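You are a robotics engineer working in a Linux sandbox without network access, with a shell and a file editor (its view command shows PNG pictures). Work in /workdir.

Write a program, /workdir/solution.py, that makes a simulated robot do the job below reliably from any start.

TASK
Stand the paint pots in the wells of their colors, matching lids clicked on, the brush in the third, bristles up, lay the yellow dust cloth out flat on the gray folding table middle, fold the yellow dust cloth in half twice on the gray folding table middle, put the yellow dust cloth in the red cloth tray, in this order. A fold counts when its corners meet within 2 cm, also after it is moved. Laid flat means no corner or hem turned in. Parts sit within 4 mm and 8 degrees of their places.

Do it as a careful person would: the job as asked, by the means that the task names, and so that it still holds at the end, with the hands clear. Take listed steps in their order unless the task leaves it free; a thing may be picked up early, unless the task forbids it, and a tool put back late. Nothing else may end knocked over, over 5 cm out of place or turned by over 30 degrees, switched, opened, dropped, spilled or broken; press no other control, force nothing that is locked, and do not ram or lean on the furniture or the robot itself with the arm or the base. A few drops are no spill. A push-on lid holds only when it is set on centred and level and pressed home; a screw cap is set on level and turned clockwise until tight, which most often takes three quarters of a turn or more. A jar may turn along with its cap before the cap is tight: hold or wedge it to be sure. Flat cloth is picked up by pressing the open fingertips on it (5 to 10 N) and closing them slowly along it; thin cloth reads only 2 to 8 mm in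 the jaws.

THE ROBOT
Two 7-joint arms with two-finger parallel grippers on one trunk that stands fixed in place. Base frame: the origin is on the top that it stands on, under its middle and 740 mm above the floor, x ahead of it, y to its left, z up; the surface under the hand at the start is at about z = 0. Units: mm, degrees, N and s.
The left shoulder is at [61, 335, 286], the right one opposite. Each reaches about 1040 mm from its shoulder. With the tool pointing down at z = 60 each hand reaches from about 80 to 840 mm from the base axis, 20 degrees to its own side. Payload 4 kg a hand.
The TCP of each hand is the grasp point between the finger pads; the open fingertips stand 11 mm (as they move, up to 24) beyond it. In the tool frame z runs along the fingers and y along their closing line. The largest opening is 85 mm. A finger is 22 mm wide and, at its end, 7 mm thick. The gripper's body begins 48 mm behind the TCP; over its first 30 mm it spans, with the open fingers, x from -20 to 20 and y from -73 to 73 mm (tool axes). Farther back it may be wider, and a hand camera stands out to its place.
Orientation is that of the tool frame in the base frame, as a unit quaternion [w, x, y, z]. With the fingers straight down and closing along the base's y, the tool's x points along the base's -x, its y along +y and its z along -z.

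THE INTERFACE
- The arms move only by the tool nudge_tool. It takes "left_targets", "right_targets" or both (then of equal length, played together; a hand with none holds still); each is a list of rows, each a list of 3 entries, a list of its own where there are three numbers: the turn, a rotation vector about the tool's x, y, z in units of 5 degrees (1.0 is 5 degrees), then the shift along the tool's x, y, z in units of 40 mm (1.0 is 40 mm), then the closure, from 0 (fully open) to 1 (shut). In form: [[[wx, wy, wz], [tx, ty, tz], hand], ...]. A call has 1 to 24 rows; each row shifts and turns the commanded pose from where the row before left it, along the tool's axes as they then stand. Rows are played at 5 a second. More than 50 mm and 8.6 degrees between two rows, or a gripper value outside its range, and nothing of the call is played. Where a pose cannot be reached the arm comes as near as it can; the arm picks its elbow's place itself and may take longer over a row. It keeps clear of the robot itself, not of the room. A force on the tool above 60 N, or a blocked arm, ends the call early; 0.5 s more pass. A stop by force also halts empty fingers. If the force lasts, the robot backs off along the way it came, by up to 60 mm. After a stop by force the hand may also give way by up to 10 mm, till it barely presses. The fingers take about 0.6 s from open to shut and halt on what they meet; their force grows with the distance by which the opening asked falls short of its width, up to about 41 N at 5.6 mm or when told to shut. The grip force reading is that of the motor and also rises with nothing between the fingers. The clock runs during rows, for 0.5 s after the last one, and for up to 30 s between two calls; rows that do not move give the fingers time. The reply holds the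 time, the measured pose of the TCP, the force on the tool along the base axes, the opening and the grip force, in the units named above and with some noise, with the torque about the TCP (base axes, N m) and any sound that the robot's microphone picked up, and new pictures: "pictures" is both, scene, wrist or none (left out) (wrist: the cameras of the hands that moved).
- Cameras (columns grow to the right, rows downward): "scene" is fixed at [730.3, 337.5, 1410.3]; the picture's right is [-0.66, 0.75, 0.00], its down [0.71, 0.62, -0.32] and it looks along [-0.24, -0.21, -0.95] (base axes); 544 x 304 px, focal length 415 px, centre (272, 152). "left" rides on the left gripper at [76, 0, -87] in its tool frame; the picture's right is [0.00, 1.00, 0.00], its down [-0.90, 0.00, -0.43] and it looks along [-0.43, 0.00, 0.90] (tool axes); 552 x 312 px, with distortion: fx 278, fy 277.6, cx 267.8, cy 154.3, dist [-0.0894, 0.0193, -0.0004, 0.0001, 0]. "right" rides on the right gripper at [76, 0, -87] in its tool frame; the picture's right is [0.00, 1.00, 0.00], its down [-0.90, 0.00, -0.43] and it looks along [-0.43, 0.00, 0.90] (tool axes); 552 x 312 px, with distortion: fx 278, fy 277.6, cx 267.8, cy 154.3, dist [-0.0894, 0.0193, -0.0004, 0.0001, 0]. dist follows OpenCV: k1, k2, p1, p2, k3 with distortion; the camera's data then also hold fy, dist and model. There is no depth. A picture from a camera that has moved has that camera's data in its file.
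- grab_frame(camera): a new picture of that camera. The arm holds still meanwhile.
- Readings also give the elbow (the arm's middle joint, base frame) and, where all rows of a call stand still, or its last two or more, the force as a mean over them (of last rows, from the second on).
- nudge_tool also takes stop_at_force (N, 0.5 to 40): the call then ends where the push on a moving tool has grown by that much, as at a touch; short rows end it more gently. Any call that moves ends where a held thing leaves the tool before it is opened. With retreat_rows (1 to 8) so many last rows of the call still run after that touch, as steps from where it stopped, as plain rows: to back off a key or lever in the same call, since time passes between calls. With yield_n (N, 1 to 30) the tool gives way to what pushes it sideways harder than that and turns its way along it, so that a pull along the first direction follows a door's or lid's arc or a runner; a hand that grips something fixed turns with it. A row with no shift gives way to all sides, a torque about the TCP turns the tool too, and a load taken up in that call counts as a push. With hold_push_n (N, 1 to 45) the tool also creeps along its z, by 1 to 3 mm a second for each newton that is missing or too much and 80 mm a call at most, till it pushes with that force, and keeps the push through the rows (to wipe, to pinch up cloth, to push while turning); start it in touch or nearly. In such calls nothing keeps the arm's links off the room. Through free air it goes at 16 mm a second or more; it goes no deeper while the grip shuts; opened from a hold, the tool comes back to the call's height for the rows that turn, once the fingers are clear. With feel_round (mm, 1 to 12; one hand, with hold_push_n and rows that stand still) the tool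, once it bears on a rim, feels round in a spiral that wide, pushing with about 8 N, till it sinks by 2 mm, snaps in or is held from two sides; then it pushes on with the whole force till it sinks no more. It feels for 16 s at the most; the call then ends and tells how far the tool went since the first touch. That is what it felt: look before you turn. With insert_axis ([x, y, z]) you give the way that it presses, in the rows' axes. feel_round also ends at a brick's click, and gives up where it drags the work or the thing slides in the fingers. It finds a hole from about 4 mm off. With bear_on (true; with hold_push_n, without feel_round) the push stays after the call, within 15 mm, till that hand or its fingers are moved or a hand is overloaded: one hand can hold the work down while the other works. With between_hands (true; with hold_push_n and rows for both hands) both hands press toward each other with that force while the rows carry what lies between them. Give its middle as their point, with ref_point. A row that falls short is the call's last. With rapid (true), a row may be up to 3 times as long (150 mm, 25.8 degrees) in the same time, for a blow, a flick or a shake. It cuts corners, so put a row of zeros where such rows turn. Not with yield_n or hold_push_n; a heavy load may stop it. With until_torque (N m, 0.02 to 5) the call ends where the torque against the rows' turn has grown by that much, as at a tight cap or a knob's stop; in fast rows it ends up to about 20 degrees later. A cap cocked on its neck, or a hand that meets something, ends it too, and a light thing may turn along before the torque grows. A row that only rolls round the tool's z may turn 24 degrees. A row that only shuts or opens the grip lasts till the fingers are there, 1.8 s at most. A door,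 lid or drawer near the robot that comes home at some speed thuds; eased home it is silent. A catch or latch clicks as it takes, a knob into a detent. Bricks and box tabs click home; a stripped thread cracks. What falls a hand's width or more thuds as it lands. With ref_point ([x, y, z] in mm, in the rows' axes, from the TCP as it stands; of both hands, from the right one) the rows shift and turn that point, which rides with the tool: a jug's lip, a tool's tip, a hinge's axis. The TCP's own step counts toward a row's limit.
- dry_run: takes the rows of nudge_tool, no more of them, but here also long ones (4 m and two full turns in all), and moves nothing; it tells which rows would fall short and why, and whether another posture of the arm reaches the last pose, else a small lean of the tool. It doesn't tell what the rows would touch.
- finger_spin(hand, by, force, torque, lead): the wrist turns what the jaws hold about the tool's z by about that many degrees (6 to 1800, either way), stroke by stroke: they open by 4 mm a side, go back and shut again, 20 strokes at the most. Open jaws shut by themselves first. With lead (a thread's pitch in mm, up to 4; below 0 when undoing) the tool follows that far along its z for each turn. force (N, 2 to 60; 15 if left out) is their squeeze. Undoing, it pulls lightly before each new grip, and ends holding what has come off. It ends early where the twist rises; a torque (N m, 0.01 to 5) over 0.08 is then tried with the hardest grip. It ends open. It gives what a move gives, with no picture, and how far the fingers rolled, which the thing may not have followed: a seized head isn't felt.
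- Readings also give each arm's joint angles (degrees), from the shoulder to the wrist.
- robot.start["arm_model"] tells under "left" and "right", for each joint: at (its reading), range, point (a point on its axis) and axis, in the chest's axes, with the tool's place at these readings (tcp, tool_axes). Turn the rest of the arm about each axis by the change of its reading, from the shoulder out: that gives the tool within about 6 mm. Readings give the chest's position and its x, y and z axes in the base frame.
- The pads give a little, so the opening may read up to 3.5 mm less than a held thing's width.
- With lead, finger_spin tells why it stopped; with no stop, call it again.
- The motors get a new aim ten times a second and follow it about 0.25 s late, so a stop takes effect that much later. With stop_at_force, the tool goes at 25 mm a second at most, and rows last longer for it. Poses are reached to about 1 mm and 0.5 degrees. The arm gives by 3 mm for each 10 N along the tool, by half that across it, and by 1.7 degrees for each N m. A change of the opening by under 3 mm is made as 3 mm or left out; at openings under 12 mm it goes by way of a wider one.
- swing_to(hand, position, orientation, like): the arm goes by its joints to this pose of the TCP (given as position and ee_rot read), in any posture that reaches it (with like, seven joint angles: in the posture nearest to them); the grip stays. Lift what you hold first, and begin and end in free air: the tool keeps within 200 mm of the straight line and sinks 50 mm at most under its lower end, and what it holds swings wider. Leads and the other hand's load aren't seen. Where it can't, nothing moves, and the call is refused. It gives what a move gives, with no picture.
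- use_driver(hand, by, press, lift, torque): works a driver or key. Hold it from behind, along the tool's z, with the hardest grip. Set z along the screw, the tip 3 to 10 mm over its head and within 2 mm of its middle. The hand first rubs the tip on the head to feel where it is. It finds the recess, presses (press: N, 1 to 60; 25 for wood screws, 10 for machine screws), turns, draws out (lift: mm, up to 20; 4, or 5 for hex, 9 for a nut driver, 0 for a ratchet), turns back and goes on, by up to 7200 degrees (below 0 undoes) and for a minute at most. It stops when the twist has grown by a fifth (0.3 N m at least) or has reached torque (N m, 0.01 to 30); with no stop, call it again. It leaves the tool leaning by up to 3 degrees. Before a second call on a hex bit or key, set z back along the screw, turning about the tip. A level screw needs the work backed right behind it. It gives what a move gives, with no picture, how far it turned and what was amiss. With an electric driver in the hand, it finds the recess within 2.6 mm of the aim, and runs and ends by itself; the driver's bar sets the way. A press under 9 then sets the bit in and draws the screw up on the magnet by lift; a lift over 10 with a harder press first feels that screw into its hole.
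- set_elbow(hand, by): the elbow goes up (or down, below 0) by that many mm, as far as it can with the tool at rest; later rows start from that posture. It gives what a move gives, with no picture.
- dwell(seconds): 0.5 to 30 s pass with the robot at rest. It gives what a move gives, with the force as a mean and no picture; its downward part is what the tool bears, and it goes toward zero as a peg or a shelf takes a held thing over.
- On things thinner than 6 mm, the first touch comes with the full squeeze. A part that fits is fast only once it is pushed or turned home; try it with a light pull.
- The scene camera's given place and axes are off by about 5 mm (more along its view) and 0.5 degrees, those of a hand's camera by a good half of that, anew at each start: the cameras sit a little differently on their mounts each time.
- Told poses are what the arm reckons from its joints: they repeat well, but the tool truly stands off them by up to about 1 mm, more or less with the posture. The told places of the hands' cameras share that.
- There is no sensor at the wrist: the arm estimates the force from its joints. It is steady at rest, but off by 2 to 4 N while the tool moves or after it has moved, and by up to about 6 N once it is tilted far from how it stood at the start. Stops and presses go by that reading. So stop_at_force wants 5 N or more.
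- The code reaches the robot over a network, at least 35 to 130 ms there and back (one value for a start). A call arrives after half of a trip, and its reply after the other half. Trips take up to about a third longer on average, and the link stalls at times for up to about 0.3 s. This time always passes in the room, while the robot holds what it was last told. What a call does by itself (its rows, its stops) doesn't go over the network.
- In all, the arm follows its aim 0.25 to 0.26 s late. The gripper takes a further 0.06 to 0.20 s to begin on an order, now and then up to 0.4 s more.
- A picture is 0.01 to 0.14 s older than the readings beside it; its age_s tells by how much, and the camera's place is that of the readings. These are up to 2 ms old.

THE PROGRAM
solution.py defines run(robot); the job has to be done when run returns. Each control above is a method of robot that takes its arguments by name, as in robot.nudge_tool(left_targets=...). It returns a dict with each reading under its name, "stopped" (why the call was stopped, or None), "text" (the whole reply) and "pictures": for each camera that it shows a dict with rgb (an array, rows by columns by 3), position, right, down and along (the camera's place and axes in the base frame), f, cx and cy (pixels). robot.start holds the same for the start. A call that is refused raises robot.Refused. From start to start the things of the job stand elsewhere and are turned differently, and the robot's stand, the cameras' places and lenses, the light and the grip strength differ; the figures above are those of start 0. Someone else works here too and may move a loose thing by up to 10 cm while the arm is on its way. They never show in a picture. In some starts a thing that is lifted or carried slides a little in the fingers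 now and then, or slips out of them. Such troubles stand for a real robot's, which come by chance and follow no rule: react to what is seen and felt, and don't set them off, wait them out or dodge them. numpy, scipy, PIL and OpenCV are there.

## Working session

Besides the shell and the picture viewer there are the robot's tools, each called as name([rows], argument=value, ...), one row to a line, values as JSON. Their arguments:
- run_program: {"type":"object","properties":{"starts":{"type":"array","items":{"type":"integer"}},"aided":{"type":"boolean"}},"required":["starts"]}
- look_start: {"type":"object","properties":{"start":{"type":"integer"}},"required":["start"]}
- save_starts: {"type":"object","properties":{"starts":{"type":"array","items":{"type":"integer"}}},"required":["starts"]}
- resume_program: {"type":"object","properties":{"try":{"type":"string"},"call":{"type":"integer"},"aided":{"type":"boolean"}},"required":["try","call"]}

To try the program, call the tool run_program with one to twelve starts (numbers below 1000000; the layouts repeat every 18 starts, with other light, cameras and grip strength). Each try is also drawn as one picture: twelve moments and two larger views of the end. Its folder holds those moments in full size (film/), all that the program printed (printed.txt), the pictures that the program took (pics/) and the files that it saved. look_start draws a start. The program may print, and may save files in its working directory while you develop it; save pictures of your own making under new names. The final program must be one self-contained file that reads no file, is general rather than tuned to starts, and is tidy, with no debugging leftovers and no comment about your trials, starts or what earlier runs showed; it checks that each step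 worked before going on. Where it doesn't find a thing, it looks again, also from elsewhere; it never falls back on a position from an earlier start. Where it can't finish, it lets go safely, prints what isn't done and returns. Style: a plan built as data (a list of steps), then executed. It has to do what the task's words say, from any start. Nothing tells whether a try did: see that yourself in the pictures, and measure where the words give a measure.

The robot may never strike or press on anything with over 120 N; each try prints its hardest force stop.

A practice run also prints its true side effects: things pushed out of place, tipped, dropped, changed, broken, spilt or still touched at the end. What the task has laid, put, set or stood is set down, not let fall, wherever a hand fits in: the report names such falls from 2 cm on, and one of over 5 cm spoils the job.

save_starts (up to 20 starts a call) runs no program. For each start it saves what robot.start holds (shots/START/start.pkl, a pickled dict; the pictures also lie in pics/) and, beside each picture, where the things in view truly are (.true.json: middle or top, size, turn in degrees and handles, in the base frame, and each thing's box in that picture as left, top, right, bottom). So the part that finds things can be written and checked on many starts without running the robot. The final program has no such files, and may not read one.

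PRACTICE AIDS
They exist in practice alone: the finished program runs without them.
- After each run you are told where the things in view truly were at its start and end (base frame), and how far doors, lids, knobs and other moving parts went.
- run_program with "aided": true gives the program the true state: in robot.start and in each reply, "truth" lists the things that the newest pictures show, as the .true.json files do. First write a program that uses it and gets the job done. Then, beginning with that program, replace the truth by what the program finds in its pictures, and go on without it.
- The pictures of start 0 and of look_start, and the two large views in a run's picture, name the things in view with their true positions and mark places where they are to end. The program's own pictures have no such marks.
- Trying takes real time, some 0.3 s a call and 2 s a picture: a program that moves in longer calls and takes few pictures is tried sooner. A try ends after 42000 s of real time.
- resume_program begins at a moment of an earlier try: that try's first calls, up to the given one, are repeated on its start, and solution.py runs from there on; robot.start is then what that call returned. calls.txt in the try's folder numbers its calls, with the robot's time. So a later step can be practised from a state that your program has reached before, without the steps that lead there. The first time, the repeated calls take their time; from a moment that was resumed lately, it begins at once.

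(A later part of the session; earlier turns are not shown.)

View /workdir/runs/027_start91/film.png

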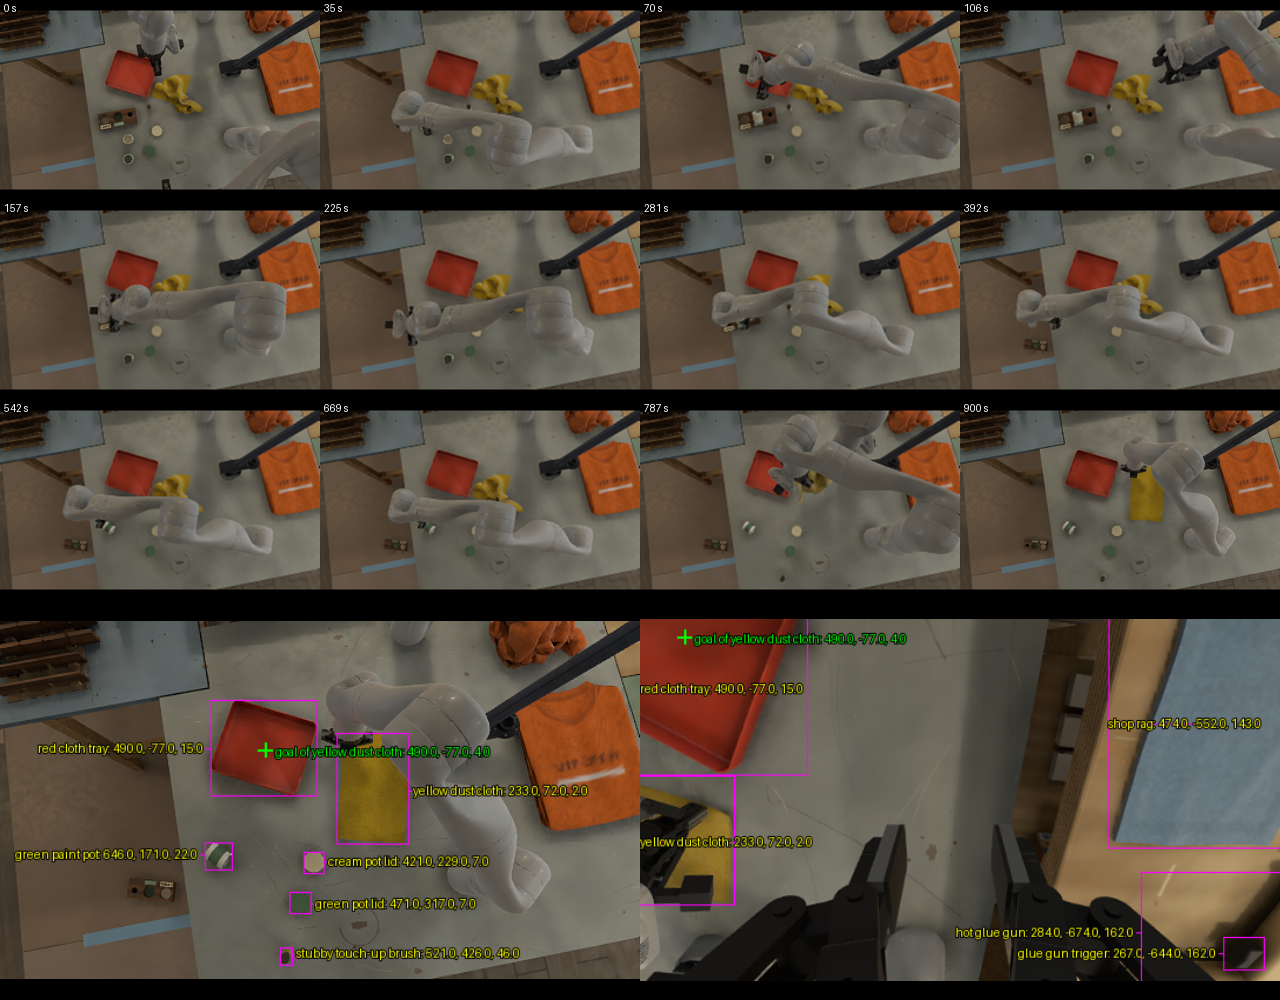

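```bash
cd /workdir; wc -l src/*.py; cat build.sh; cat src/a_core.py
```

```text
   263 src/a_core.py
   372 src/b_plan.py
   183 src/c_sight.py
   280 src/d_things.py
    58 src/dev.py
    70 src/dev2.py
   376 src/e_parts.py
   159 src/f_sheet.py
   394 src/g_cloth.py
   326 src/h_work.py
    66 src/i_main.py
    94 src/x1.py
   126 src/x10.py
    83 src/x11.py
     9 src/x12.py
     4 src/x13.py
    77 src/x2.py
   127 src/x3.py
    85 src/x4.py
   135 src/x5.py
   183 src/x6.py
    17 src/x7.py
     5 src/x8.py
   127 src/x9.py
  3619 total
#!/bin/bash
# usage: build.sh [extra files...]
cd /workdir; cat src/[a-z]_*.py "$@" > solution.py; python3 -c "import ast;ast.parse(open('solution.py').read())"
import contextlib
import dataclasses
import functools
import itertools
import math
import re

import cv2
import numpy as np
from scipy import ndimage, optimize
from scipy.spatial.transform import Rotation

FULL_OPEN = 85.0
CAMERA_TILT = 25.5
CAMERA_PLACE = np.array([76.0, 0.0, -87.0])
WRIST_TO_TCP = 309.5
GIVE = 0.3                      # mm that the arm gives along the tool for each newton


class Trouble(Exception):
    """A step cannot go on as planned."""


# ---------------------------------------------------------------- geometry
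# A hand's pose is seven numbers: x, y, z of the TCP, the heading of the tool's x (the camera's side),
# the lean of the fingers toward the base's x and y, in degrees, and the opening.

def unit(v):
    v = np.asarray(v, float)
    return v / max(np.linalg.norm(v), 1e-9)


def apart(a, b):
    return float(np.linalg.norm(np.asarray(a)[:2] - np.asarray(b)[:2]))


def heading(degrees):
    return np.array([math.cos(math.radians(degrees)), math.sin(math.radians(degrees))])


def bearing(v):
    return math.degrees(math.atan2(v[1], v[0]))


def wrap(degrees, period=360.0):
    return (degrees + period / 2) % period - period / 2


def across(v):
    return np.array([-v[1], v[0]])


def spun(v, degrees):
    """Vectors in the plane, turned anticlockwise."""
    c, s = heading(degrees)
    return np.asarray(v, float) @ np.array([[c, s], [-s, c]])


def pose(xy, z, yaw, lean=(0.0, 0.0), opening=FULL_OPEN):
    return np.array([xy[0], xy[1], z, yaw, lean[0], lean[1], opening], float)


def axes_of(p):
    """The tool's axes, as columns, for one pose or an array of poses."""
    flat = np.radians(np.reshape(p, (-1, 7))[:, 3:6])
    zero = np.zeros(len(flat))
    c, s = np.cos(flat[:, 0]), np.sin(flat[:, 0])
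    upright = np.stack([c, s, zero, s, -c, zero, zero, zero, zero - 1], 1).reshape(-1, 3, 3)
    lean = Rotation.from_rotvec(np.c_[flat[:, 2], -flat[:, 1], zero]).as_matrix()
    return (lean @ upright).reshape(np.shape(p)[:-1] + (3, 3))


def pose_of(position, axes, near_yaw, opening):
    z = axes[:, 2]
    lean = unit(z[:2]) * math.degrees(math.acos(np.clip(-z[2], -1, 1)))
    upright = Rotation.from_rotvec([-lean[1], lean[0], 0.0], degrees=True).as_matrix() @ axes
    return pose(position, position[2], near_yaw + wrap(bearing(upright[:, 0]) - near_yaw), lean, opening)


def moved(p, dxy=(0.0, 0.0), dz=0.0, opening=None):
    p = p + np.array([dxy[0], dxy[1], dz, 0, 0, 0, 0.0])
    if opening is not None:
        p[6] = opening
    return p


def tip_reach(opening):
    """How far the fingertips stand beyond the TCP at this opening."""
    return 24.0 - 0.935 * (56.94 - np.sqrt(57.15 ** 2 - (opening / 2 - 4.9) ** 2))


def tip_pose(xy, z, yaw, lean=(0.0, 0.0), opening=0.0):
    """The pose that puts the middle between the fingertips at this place."""
    return by_tips(pose(xy, z, yaw, lean, opening))


def by_tips(poses):
    """Poses given by the place of the fingertips, as poses of the TCP."""
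    poses = np.array(poses)
    poses[..., :3] -= axes_of(poses)[..., 2] * tip_reach(poses[..., 6, None])
    return poses


def tip_of(p):
    return p[:3] + axes_of(p)[:, 2] * tip_reach(p[6])


def view_pose(xy, height, yaw, tilt=CAMERA_TILT, opening=FULL_OPEN):
    """The pose whose camera looks at this place from this height: straight down at the full tilt."""
    p = pose(np.asarray(xy)[:2] + heading(yaw) * height * math.tan(math.radians(CAMERA_TILT - tilt)),
             height, yaw, heading(yaw) * tilt, opening)
    p[:3] -= axes_of(p) @ CAMERA_PLACE
    return p


def rows_between(a, b, step=45.0, angle=8.0):
    d = b - a
    tilt, lean = math.hypot(d[4], d[5]), max(math.hypot(a[4], a[5]), math.hypot(b[4], b[5]))
    return max(np.linalg.norm(d[:3]) / step, math.hypot(abs(d[3]) + tilt * lean / 120, tilt) / angle)


# ---------------------------------------------------------------- the arms

class Kinematics:
    """An arm's joints, worked for many postures at once."""

    def __init__(self, model, chest, chest_axes, sign):
        frame = np.array(chest_axes, float).T
        self.sign = sign
        self.rest = np.radians(model["at"])
        self.limits = np.array(model["range"], float)
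        self.points = np.array(model["point"]) @ frame.T + chest
        self.axes = np.array([unit(a) for a in model["axis"]]) @ frame.T
        self.skews = np.array([np.cross(np.eye(3), a) for a in self.axes])
        self.tcp = frame @ model["tcp"] + chest
        self.tool = Rotation.from_matrix(frame @ np.array(model["tool_axes"]).T).as_matrix()
        self.foot, self.shoulder = self.points[0], self.points[1]
        self.upper = np.linalg.norm(self.points[3] - self.points[1])
        self.fore = np.linalg.norm(self.points[5] - self.points[3])

    def forward(self, q):
        """For each posture: the TCP, the tool's axes, and each joint's point and axis."""
        rot, shift = np.tile(np.eye(3), (len(q), 1, 1)), np.zeros((len(q), 3))
        points, axes = np.empty((len(q), 7, 3)), np.empty((len(q), 7, 3))
        for i, skew in enumerate(self.skews):
            points[:, i], axes[:, i] = rot @ self.points[i] + shift, rot @ self.axes[i]
            angle = (q[:, i] - self.rest[i])[:, None, None]
            rot = rot @ (np.eye(3) + np.sin(angle) * skew + (1 - np.cos(angle)) * (skew @ skew))
            shift = points[:, i] - rot @ self.points[i]
        return rot @ self.tcp + shift, rot @ self.tool, points, axes

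    def follow(self, q, poses, rounds=3):
        """The postures that the least joint motion reaches, their joints' points, and the misses in mm."""
        goal, q = axes_of(poses), q.copy()
        for left in range(rounds, -1, -1):
            tcp, tool, points, axes = self.forward(q)
            twist = np.cross(tool, goal, axis=1).sum(2) / 2
            miss = np.c_[poses[:, :3] - tcp, 200 * twist]
            size = np.linalg.norm(miss, axis=1)
            if not left or size.max() < 1:
                return q, points, size
            jac = np.concatenate([np.cross(axes, tcp[:, None] - points), 200 * axes], 2)
            miss *= np.minimum(1, 120 / np.maximum(size, 1e-6))[:, None]
            q += (jac @ np.linalg.solve(jac.transpose(0, 2, 1) @ jac + 60 * np.eye(6), miss[..., None]))[..., 0]

    def upright(self, poses):
        """The postures with the elbow up that reach these poses."""
        z = axes_of(poses)[:, :, 2]
        arm = poses[:, :3] - WRIST_TO_TCP * z - self.shoulder
        span = np.clip(np.linalg.norm(arm, axis=1), abs(self.upper - self.fore) + 1, self.upper + self.fore - 1)
        azimuth = np.arctan2(arm[:, 1], arm[:, 0])
        lift = np.arctan2(np.hypot(arm[:, 0], arm[:, 1]), arm[:, 2]) - np.arccos(
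            (self.upper ** 2 + span ** 2 - self.fore ** 2) / (2 * self.upper * span))
        bend = np.arccos((span ** 2 - self.upper ** 2 - self.fore ** 2) / (2 * self.upper * self.fore))
        pitch = np.arctan2(z[:, 0] * np.cos(azimuth) + z[:, 1] * np.sin(azimuth), z[:, 2]) % (2 * np.pi)
        roll = -self.sign * (np.radians(poses[:, 3]) - azimuth)
        q = np.c_[-self.sign * azimuth, lift, 0 * lift, bend, 0 * lift, pitch - lift - bend, roll]
        return self.follow(q, poses, 12)[0]


def swivel(points):
    """How far the elbow has swung out of the upright plane through the shoulder and the wrist, in degrees."""
    upper, reach = points[..., 3, :] - points[..., 1, :], points[..., 5, :] - points[..., 1, :]
    side = np.cross([0, 0, 1.0], reach)
    over = np.cross(reach, side) / np.linalg.norm(reach, axis=-1, keepdims=True)
    return abs(np.degrees(np.arctan2((upper * side).sum(-1), (upper * over).sum(-1))))


class Hand:
    """One arm: its model, its newest readings and the pose that it was last told."""

    def __init__(self, side, start):
        self.side = side
        self.sign = 1 if side == "left" else -1
        self.model = Kinematics(start["arm_model"][side], np.array(start["chest position"]), start["chest axes"],
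                                self.sign)
        self.read(start)
        self.aim = moved(self.pose, opening=FULL_OPEN)

    def read(self, reply):
        def get(name):
            return np.array(reply[f"{self.side}_{name}"], float)

        w, x, y, z = get("ee_rot")
        self.joints = np.radians(get("joint angles"))
        self.swivel = float(swivel(self.model.forward(self.joints[None])[2])[0])
        self.force = get("wrist_force")
        self.opening = float(get("gripper_width"))
        rolled = self.joints.copy()
        rolled[[4, 6]] = 0
        axes = self.model.forward(rolled[None])[3][0]
        yaw = wrap(bearing(axes[5]) - 90) - self.sign * math.degrees(
            self.joints[6] + self.joints[4] * math.cos(self.joints[5]))
        self.pose = pose_of(get("position"), Rotation.from_quat([x, y, z, w]).as_matrix(), yaw, self.opening)

    def outward(self, xy):
        """The heading from the shoulder to this place: the middle of the wrist's range there."""
        return bearing(np.asarray(xy)[:2] - self.model.shoulder[:2])

    def yaws(self, xy, yaw, period=180.0):
        """The headings, whole periods from this one, that lie in the wrist's range at this place."""
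        middle = self.outward(xy)
        first = middle + wrap(yaw - middle, period)
        count = int(180 / period) + 1
        return [first + k * period for k in range(-count, count + 1) if abs(first + k * period - middle) < 165]


class Path:
    """Rows for one hand or both, gathered before they are played."""

    def __init__(self, *hands):
        self.hands = hands
        self.rows = {hand: [hand.aim] for hand in hands}

    def ends(self):
        return [self.rows[hand][-1] for hand in self.hands]

    def to(self, *goals, speed=220.0, rows=1):
        """Straight on to one pose for each hand, at most at this speed in mm/s."""
        count = max([rows] + [math.ceil(rows_between(a, b, speed / 5) - 1e-6) for a, b in zip(self.ends(), goals)])
        for hand, start, goal in zip(self.hands, self.ends(), goals):
            self.rows[hand] += [start + (goal - start) * i / count for i in range(1, count + 1)]
        return self

    def through(self, keys, speed=220.0):
        """On through a list of poses for each hand, without halting at them."""
        keys = np.array([np.vstack([start, way]) for start, way in zip(self.ends(), keys)])
        legs = [max(rows_between(a, b, speed / 5) for a, b in zip(keys[:, i], keys[:, i + 1])) + 1e-6
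                for i in range(keys.shape[1] - 1)]
        marks = np.r_[0, np.cumsum(legs)]
        times = np.linspace(0, marks[-1], math.ceil(marks[-1]) + 1)[1:]
        for hand, way in zip(self.hands, keys):
            self.rows[hand] += list(np.array([np.interp(times, marks, column) for column in way.T]).T)
        return self

    def up(self, dz, **how):
        return self.to(*[moved(p, dz=dz) for p in self.ends()], **how)

    def grip(self, opening, rows=1):
        return self.to(*[moved(p, opening=opening) for p in self.ends()], rows=rows)

    def wait(self, rows):
        return self.to(*self.ends(), rows=rows)
```

```bash
cd /workdir; cat src/h_work.py; cat src/i_main.py
```

```text
# ---------------------------------------------------------------- the steps with the cloth
# A folded cloth's outline is kept in one order. Folded once: an open corner, the two ends of the crease, the other open
# corner. Folded twice: the second crease's open end, the cloth's centre, the first crease's ends, the corners that meet.

HALF, QUARTER = np.array([276.0, 167.0]), np.array([168.0, 140.0])


def ordered(quad, like):
    """The corners of a four-sided figure in the order of those of a like one."""
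    orders = [np.roll(quad[::step], shift, 0) for step in (1, -1) for shift in range(4)]
    return min(orders, key=lambda order: ((order - order.mean(0) - like + like.mean(0)) ** 2).sum())


class ClothWork:
    """Spreading, folding and stowing the cloth; each step ends with a look at what it has done."""
    SECOND_INSETS, SECOND_FORCE = (16, 14), 14
    SECOND_LEAN = (-12, -24, -34, -38, -38, -38, -38)
    OVERHANG, FACE_LEAN, TRAY_LEAN = 34.0, 70.0, 25.0

    def __init__(self, scene):
        self.scene, self.body, self.handler = scene, scene.body, ClothHandler(scene)
        self.near = None
        self.folds, self.corners, self.floor = 0, None, 0.0     # how often it is folded, and where it lies so
        self.laid, self.first_fold = None, None                 # the flight that last laid it out, and the next one
        self.shunned = []                                       # grips that have not served: place, radius, what is left of their promise
        self.awkward = []                                       # where it has lain flat but could not be folded
        self.misses, self.creased = 0, False
        self.random = np.random.default_rng(0)

    def see(self, height, corners=None, z=2.0):
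        """The cloth from above, whole if it can be had; it is sought all over the table if need be."""
        body, scene, yaw = self.body, self.scene, 0.0
        if corners is not None:
            self.near, yaw = corners.mean(0), np.clip(wrap(box_round(corners)[1] + 90, 180), -60, 60)
        if rows_between(body.right.aim, body.rest_pose(body.right)) > 0.5:
            body.travel({body.right: body.rest_pose(body.right)})
        spots, sheet = [spot[0] for spot in SURVEY + FURTHER], None
        for attempt in range(len(spots)):
            view = scene.look(self.near, height, yaw, ahead=0.17 * height)
            try:
                sheet = Sheet(view, self.near, z=z)
            except Trouble:
                self.near, height = np.array(spots[attempt], float), 500
                continue
            self.near = sheet.centre
            if sheet.whole or attempt >= 3:
                return sheet
            height, yaw = min(height + 50, 560), (yaw, 30, -30)[attempt]
        raise Trouble("the cloth was not found")

    # ------------------------------------------------------------ spreading

    @staticmethod
    def corner_grip(corner, side, opening=40, inset=12):
        """The pinch near a corner that closes along its first or its second side."""
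        along, turn = corner.sides[side], (1, -1)[side]
        angle = np.clip((corner.sides[1] - corner.sides[0]) % 360, 30, 90)
        depth = 30 + 12 / math.tan(math.radians(angle))
        return Grip(corner.xy + heading(along) * depth + heading(along + 90 * turn) * inset, along, opening, 15, slant=45 * turn)

    def edge_hold(self, grips, span, body):
        """The hold by two points of the cloth's edge. The wider they are apart, the less hangs below them."""
        length = min(np.prod(CLOTH) / (span + 29), CLOTH[0] + 10)
        return Lay(grips, span, length - 49, 30, max(span + 27, CLOTH[1] - 30), body, nearest=230,
                   lean=(Lay.LEAN / 2, Lay.LEAN, Lay.LEAN, Lay.LEAN, -2.5, -2.5), strict=6,
                   then=lambda flight: [self.first_hold(flight.shape, flight)],
                   after=lambda flight: 15 * sum(abs(ordered(quad, flight.shape) - flight.shape).max() < 50 for quad in self.awkward))

    def corner_holds(self, sheet, luck):
        """Ways to hang the cloth by a hem or by one corner, each with its promise, the most promising first."""
        holds = []
        for (worth, a, b, length), sides in itertools.product(sheet.hems(), ((1, 0), (0, 0), (1, 1))):
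            grips, askew = [self.corner_grip(a, sides[0]), self.corner_grip(b, sides[1])], sides != (1, 0)
            holds.append((worth * 0.45 ** askew, self.edge_hold(grips, length - 29 - 18 * askew, bearing(b.xy - a.xy) + 90)))
        for corner, side in itertools.product(sheet.corners()[:6], (0, 1)):
            grip = self.corner_grip(corner, side)
            holds.append((0.005 + 0.03 * corner.trust,
                          Lay([grip], 0, math.hypot(*CLOTH) - 45, 30, 200, grip.heading + grip.slant, stray=3, nearest=280)))
        holds = [(worth * self.random.uniform(luck, 1) * math.prod(
            left for grip in hold.grips for xy, radius, left in self.shunned if apart(grip.xy, xy) < radius), hold) for worth, hold in holds]
        return sorted(holds, key=lambda pair: -pair[0])

    def spread(self, sheet, luck):
        """Lifts the cloth and lays it down anew; gives its corners as they are meant to lie, or None."""
        handler, least, flight = self.handler, math.inf, None
        for worth, hold in self.corner_holds(sheet, luck):
            doubt = -25 * math.log(worth + 1e-9)
            if doubt + 8 > least:
                break
            option = handler.plan(hold)
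            if option and doubt + option.cost < least:
                least, flight = doubt + option.cost, option
        if not flight:
            raise Trouble("no corner of the cloth can be reached")
        return self.lay(flight, 9)

    def lay(self, flight, force, thickest=math.inf):
        """Makes a flight that lays the cloth out. A hem that has been held twice running had better trail the next time."""
        grips, held = list(flight.grips.values()), self.handler.pinch(flight, force)
        missed = (held < 1.6) | (held > thickest)
        if missed.any():
            self.shunned += [(grip.xy, 15, 0.25) for grip, miss in zip(grips, missed) if miss]
            return self.handler.put_back(flight, grips[0].opening + 2)
        again = self.laid and all(min(apart(grip.xy, corner) for corner in self.laid.shape[:2]) < 70 for grip in grips)
        self.folds, self.floor, self.laid = 0, 0.0, flight
        self.handler.glide(flight)
        self.handler.set_down(flight)
        self.shunned = [(corner, 70, 0.5) for corner in flight.shape[:2] if again]
        return flight.shape

    def unfold(self, sheet, attempt):
        """Opens a fold that is not true. A small, light pinch takes the top layer alone."""
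        corners, opening, force = ordered(sheet.quad(), self.corners), 36 + 2 * attempt, 7 + attempt
        if self.folds == 1 and attempt < 2:
            corners = corners[::int(np.sign(-cv2.contourArea(np.float32(corners), True)))]
            a, b, inward = corners[0], corners[3], bearing(corners[1] + corners[2] - corners[0] - corners[3])
            grips = [self.corner_grip(Corner(a + heading(inward) * 3, (inward - 90, inward), 0, 1), 1, opening, 16),
                     self.corner_grip(Corner(b + heading(inward) * 3, (inward, inward + 90), 0, 1), 0, opening, 16)]
            flight = self.handler.plan(self.edge_hold(grips, CLOTH[1] - 37, inward))
            if flight and flight.cost < 35:
                return self.lay(flight, force, 3.6)
        if self.folds == 1:
            place, inward = corners[[0, 3]].mean(0), unit(corners[1] - corners[0])
        else:
            place, inward = corners[0] + unit(corners[3] - corners[0]) * (70 if self.floor else 45), unit(corners[1] - corners[0])
        grip = Grip(place + inward * ((31, 46, 38)[attempt % 3] + 8 * self.floor), bearing(inward), opening, height=2 + self.floor, slant=0.0)
        flight = self.handler.plan(Lay([grip], 0, 340, 40, 200, grip.heading, stray=3, nearest=280))
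        return flight and self.lay(flight, force)

    def smooth_corners(self, sheet, limit):
        """Presses down the corners that seem short, as they may only be standing up."""
        corners = sheet.quad()
        for corner, flaw in zip(corners, sheet.strays()[1]):
            if flaw >= limit:
                outward = unit(corner - corners.mean(0))
                self.handler.pat([corner - outward * 16], outward, sweep=28)

    def lay_flat(self):
        scene, shape = self.scene, self.corners if self.folds else None
        scene.heap, self.shunned = [], []
        self.near = scene.middle + (40, -30) if self.near is None else self.near
        scene.tray.find(scene.look(scene.tray.xy, 400, -20, ahead=60))
        for attempt in range(14):
            sheet = self.see(480, shape, 2 + self.floor)
            limits = np.add((18, 12, 8, 6) if self.creased else (5.5, 10, 7.5, 5.8), np.clip(attempt - 5, 0, 3) * 0.7)
            placed = self.handler.outside(sheet.quad()) < 0.3
            if placed and sheet.fits(CLOTH, *limits + (0, 0, 0, 8)) and not sheet.fits(CLOTH, *limits):
                self.smooth_corners(sheet, limits[3])
                sheet = self.see(480, sheet.quad())
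            if placed and sheet.fits(CLOTH, *limits):
                self.first_fold = self.handler.plan(self.first_hold(sheet.quad(), self.laid))
                if self.first_fold and self.first_fold.cost < FORBIDDEN / 2:
                    return
                self.awkward.append(sheet.quad())
            if self.folds and sheet.folded and attempt < 4:
                shape = self.unfold(sheet, attempt)
            else:
                shape = self.spread(sheet, 1.0 if attempt < 2 else 0.4)
        raise Trouble("the cloth does not come to lie flat")

    # ------------------------------------------------------------ folding

    @staticmethod
    def middle_hold(a, b, length, insets, opening, **how):
        """The hold by the two ends of a line across the middle of a cloth of this length."""
        line = unit(b - a)
        grips = [Grip(xy, bearing(line) + 90, opening, upright=7) for xy in (a + line * insets[0], b - line * insets[1])]
        return Hold(grips, apart(a, b) - sum(insets) - 2, (length - opening) / 2, opening / 2 - 4, apart(a, b), **how)

    def first_hold(self, corners, laid):
        """The hold by the middles of the long sides. The hem that the cloth was laid out by had better come underneath."""
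        def second_holds(flight):
            half = flight.shape[[3, 0, 1, 2]]
            return [self.second_hold(spun(half - half.mean(0), turn) + half.mean(0) - (abs(turn) * 1.5, 0)) for turn in (0, -5, 5)]

        corners = np.roll(corners, -int(apart(corners[1], corners[2]) > apart(corners[0], corners[1])), 0)
        inset = (14, 17, 12)[self.misses % 3]
        return self.middle_hold(corners[:2].mean(0), corners[2:].mean(0), CLOTH[0], (inset, inset), 46.0, lean=(-15, -34, -38),
                                rear=-5 * heading(laid.course) if laid else np.zeros(2), then=second_holds)

    def second_hold(self, half):
        """The hold by the middles of the open side and of the crease."""
        def turn_to_edge(flight):
            corners = self.landed_quarter(flight)
            return (wrap(120 - bearing(corners[3] - corners[1])) / 110) ** 2

        return self.middle_hold(half[[0, 3]].mean(0), half[1:3].mean(0), CLOTH[1], self.SECOND_INSETS, FULL_OPEN,
                                lean=self.SECOND_LEAN, after=turn_to_edge)

    @staticmethod
    def landed_quarter(flight):
        open_end = flight.part(-1)[0][0]
        first = apart(open_end, flight.shape[0]) < apart(open_end, flight.shape[1])
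        return flight.shape[[0, 1, 2, 3] if first else [1, 0, 3, 2]]

    def wings(self, flight):
        """What each hand's camera sees of the pinched cloth: for either side, how far it reaches mostly, and at the most."""
        return np.array([wings(self.scene.shoot(hand), hand) for hand in flight.keys])

    def fold_once(self):
        flight = self.first_fold
        held, reaches = self.handler.pinch(flight, 9), self.wings(flight)[:, :, 1]
        if held.min() < 1.9 or np.any(abs(reaches[:, 0] - reaches[:, 1]) > 16):
            self.misses += 1
            self.handler.put_back(flight, 80)
            raise Trouble("the middles of the cloth's sides could not be taken")
        self.handler.glide(flight)
        self.handler.let_go(flight)
        self.check_half(flight.shape[[3, 0, 1, 2]], 2.0)

    def check_half(self, corners, slack=0.0):
        """Looks at the cloth that is folded once: a layer that stands out makes it too long, or spoils its outline."""
        sheet = self.see(360, corners)
        self.folds, self.corners = 1, ordered(sheet.quad(), corners)
        first, _, second, open_side = side_lengths(self.corners)
        if abs(open_side - HALF[0]) > 3.6 + slack or abs(first - second) > 4.5 + slack \
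                or not sheet.fits(HALF, 12, 12, 3.4 + slack / 2, 6 + slack):
            raise Trouble("the first fold is not true")

    def press_crease(self):
        a, b = self.corners[1:3]
        line, outward = unit(b - a), unit(a + b - self.corners[0] - self.corners[3])
        self.handler.pat(np.linspace(a + line * 13, b - line * 13, round(apart(a, b) / 28)) - outward * 7, outward)
        self.creased = True
        self.check_half(self.corners)

    def take_both_layers(self):
        """Pinches the cloth that is folded once. Both layers are held if the open side is thick and neither stays behind."""
        for _ in range(3):
            flight = self.handler.plan(self.second_hold(self.corners))
            if not flight:
                break
            held, reaches = self.handler.pinch(flight, self.SECOND_FORCE), self.wings(flight)
            mostly, most = reaches[:, :, 0], reaches[:, :, 1]
            if np.all(held > (4.2, 3)) and held.max() < 9.5 and not (np.any(abs(np.diff(mostly)) > 12) or np.any(most - mostly > 10)):
                return flight
            self.handler.put_back(flight, FULL_OPEN)
            self.check_half(self.corners, 0.5)
        raise Trouble("both layers of the cloth could not be taken")

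    def fold_again(self):
        flight = self.take_both_layers()
        self.handler.glide(flight)
        self.handler.let_go(flight)
        if not self.lies_folded(self.landed_quarter(flight), 12, 12, 9, 9):
            raise Trouble("the second fold is not true")

    def lies_folded(self, corners, *limits):
        """Looks at the cloth that is folded twice."""
        sheet = self.see(260, corners, 3 + self.floor)
        self.folds, self.corners = 2, ordered(sheet.quad(), corners)
        return sheet.fits(QUARTER, *limits)

    # ------------------------------------------------------------ into the tray

    def slide_to_edge(self):
        """Slides the folded cloth till the corners that meet stand out over the table's left edge."""
        edge, shape = self.scene.middle[1] + HALF_TABLE[1], self.corners - self.corners[3]
        shape = spun(shape, 120 - bearing(-shape[1]))
        for short in (14, 0, 0, 0):
            goal = shape + (400, edge + self.OVERHANG - short)
            self.handler.drag(self.corners, goal)
            quad = ordered(self.see(260, goal, 3).quad(), goal)
            self.corners = spun(shape - shape[1], bearing(quad[0] - quad[1] + quad[3] - quad[2])
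                                - bearing(shape[0] - shape[1] + shape[3] - shape[2])) + quad[1]
            if abs(self.corners[3, 1] - edge - self.OVERHANG) < 4:
                return
        raise Trouble("the cloth did not come to the table's edge")

    def tray_flight(self):
        """The hand's keys from the grip on the corners that meet, over the table and down into the tray."""
        tray, corners, hand = self.scene.tray, self.corners, self.body.left
        outward = unit(corners[3] - corners[1])
        facing, edge = bearing(outward), self.scene.middle[1] + HALF_TABLE[1]
        grip = corners[3] - outward * (corners[3, 1] - edge - 11 * abs(outward[0]) - 4) / outward[1]
        drop, slant = apart(grip, corners[1]), wrap(facing - bearing(corners[3] - corners[2]))
        ways, costs = [], []
        for turn, side, hanging, landing in itertools.product(range(4), (-90, 90), (20, 32, 44), (self.TRAY_LEAN, 16)):
            yaw = tray.yaw + 90 * turn
            course = facing + wrap(yaw + slant - facing)
            ahead, slack = heading(course), (np.roll(tray.INSIDE, turn) - QUARTER) / 2
            end = tray.xy + ahead * (drop - math.hypot(*QUARTER) / 2) \
                - spun((slack - np.minimum(20, slack)) * np.sign(heading(slant)), yaw)
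            rise = ((0, 4, self.FACE_LEAN), (5, 50, self.FACE_LEAN - 15), (50, 160, 40), (110, drop + 125, 20))
            glide = ((drop + 26, drop + 125, hanging), (drop + 26, drop + 50, hanging), (drop - 6, drop + 2, hanging),
                     (drop / 2 - 16, drop / 2 + 4, (hanging + landing) / 2), (18, 38, landing), (0, 12, landing))
            ways.append([tip_pose(grip - outward * back, z, facing + side, -outward * lean) for back, z, lean in rise]
                        + [tip_pose(end - ahead * back, z, course + side, -ahead * lean) for back, z, lean in glide])
            costs.append(abs(hanging - 30) / 20 + (self.TRAY_LEAN - landing) / 2 + turn % 2)
        costs = self.body.rate({hand: np.array(ways)}) + costs
        if costs.min() >= FORBIDDEN:
            raise Trouble("no way into the tray")
        return np.array(ways[np.argmin(costs)]), outward

    def stow(self):
        body, hand, tray = self.body, self.body.left, self.scene.tray
        tray.find(self.scene.look(tray.xy, 400, -20, ahead=60))
        self.slide_to_edge()
        keys, outward = self.tray_flight()
        beside = moved(keys[0], outward * 55, opening=70)
        body.travel({hand: moved(beside, dz=135)})
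        body.play_out(Path(hand).to(beside).to(moved(keys[0], opening=70), speed=70).wait(1))
        body.play_out(Path(hand).grip(14, 4).grip(0).wait(2))
        if hand.opening < 2.5:
            body.play_out(Path(hand).grip(70, 3).to(beside, speed=70).up(135))
            raise Trouble("the fingers missed the folded cloth")
        body.play_out(Path(hand).through([keys[1:3]], 110).through([keys[3:5]], 190).through([keys[5:6]], 120).wait(5))
        if self.gapes(hand):
            self.near, self.folds = self.scene.middle + (120, 70), 0
            body.travel({hand: moved(hand.aim, self.near - hand.aim[:2])})
            raise Trouble("a corner of the folded cloth is not in the fingers")
        body.play_out(Path(hand).through([keys[6:8]], 130).through([keys[8:]], 80).wait(1))
        axes, loose = axes_of(hand.aim), moved(hand.aim, opening=32)
        loose[:3] += axes[:, 1] * np.sign(axes[2, 1]) * 14
        body.play_out(Path(hand).to(loose, rows=3).wait(2))
        body.play_out(Path(hand).to(loose - np.r_[axes[:, 2] * 45, np.zeros(4)], speed=70).up(90))
        self.floor, turn = tray.FLOOR, bearing(tip_of(keys[-1])[:2] - tip_of(keys[5])[:2]) - bearing(outward)
        if not self.lies_folded(spun(self.corners - self.corners.mean(0), turn) + tray.xy, 12, 12, 12, 12):
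            raise Trouble("the cloth does not lie folded in the tray")

    def gapes(self, hand):
        """Whether the folded cloth hangs open, as it does when a corner has dropped: it then fills more of the hand's view."""
        view = self.scene.shoot(hand)
        return (is_yellow(view.colours) * view.clear).mean() > 0.072


# ---------------------------------------------------------------- the job

@dataclasses.dataclass
class Step:
    """A step of the job. Where it fails, the job goes on from the step that is named, or else from the next one."""
    words: str
    action: object
    back_to: str = None
    vital: bool = False


def make_plan(scene):
    parts, cloth = PartHandler(scene), ClothWork(scene)
    flat = "lay the cloth out flat"
    return [Step("find the things", scene.survey, "find the things", vital=True),
            *[Step(words, functools.partial(parts.fit_in, name)) for words, name in (
                ("stand the cream pot in its well", "cream pot"), ("stand the green pot in its well", "green pot"),
                ("click the cream lid on", "cream lid"), ("click the green lid on", "green lid"),
                ("stand the brush in the third well", "brush"))],
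            Step(flat, cloth.lay_flat, flat, vital=True),
            Step("fold the cloth in half", cloth.fold_once, flat, vital=True),
            Step("press the crease", cloth.press_crease, flat, vital=True),
            Step("fold the cloth in half again", cloth.fold_again, flat, vital=True),
            Step("put the cloth in the tray", cloth.stow, flat, vital=True)]


def clear_away(body):
    """Lowers whatever the hands still hold, lets go and takes them up out of the way."""
    holding = [hand for hand in body.hands if hand.aim[6] < 5 and hand.opening > 0.8]
    with contextlib.suppress(Trouble, body.robot.Refused):
        if holding:
            height = min(tip_of(hand.aim)[2] for hand in holding)
            body.play(Path(*holding).up(min(-1, 20 - height), speed=25), stop_at_force=8)
    for hand in body.hands:
        with contextlib.suppress(Trouble, body.robot.Refused):
            if hand.aim[6] < 40 or tip_of(hand.aim)[2] < SAFE_HEIGHT:
                body.play(Path(hand).grip(max(44, hand.aim[6]), 3).up(max(1, SAFE_HEIGHT - tip_of(hand.aim)[2])))


def execute(plan, body, repeats=20):
    """Goes through the plan; gives the steps that are not done."""
    index, undone = 0, []
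    while index < len(plan):
        step = plan[index]
        try:
            step.action()
        except (Trouble, body.robot.Refused) as trouble:
            print(f"{step.words}: {trouble}")
            clear_away(body)
            if step.back_to and repeats:
                index, repeats = [other.words for other in plan].index(step.back_to), repeats - 1
                continue
            if step.vital:
                return undone + plan[index:]
            undone.append(step)
        index += 1
    return undone


def run(robot):
    body = Body(robot)
    undone = execute(make_plan(Scene(body)), body)
    clear_away(body)
    print("not done: " + "; ".join(step.words for step in undone) if undone else "all done")
```

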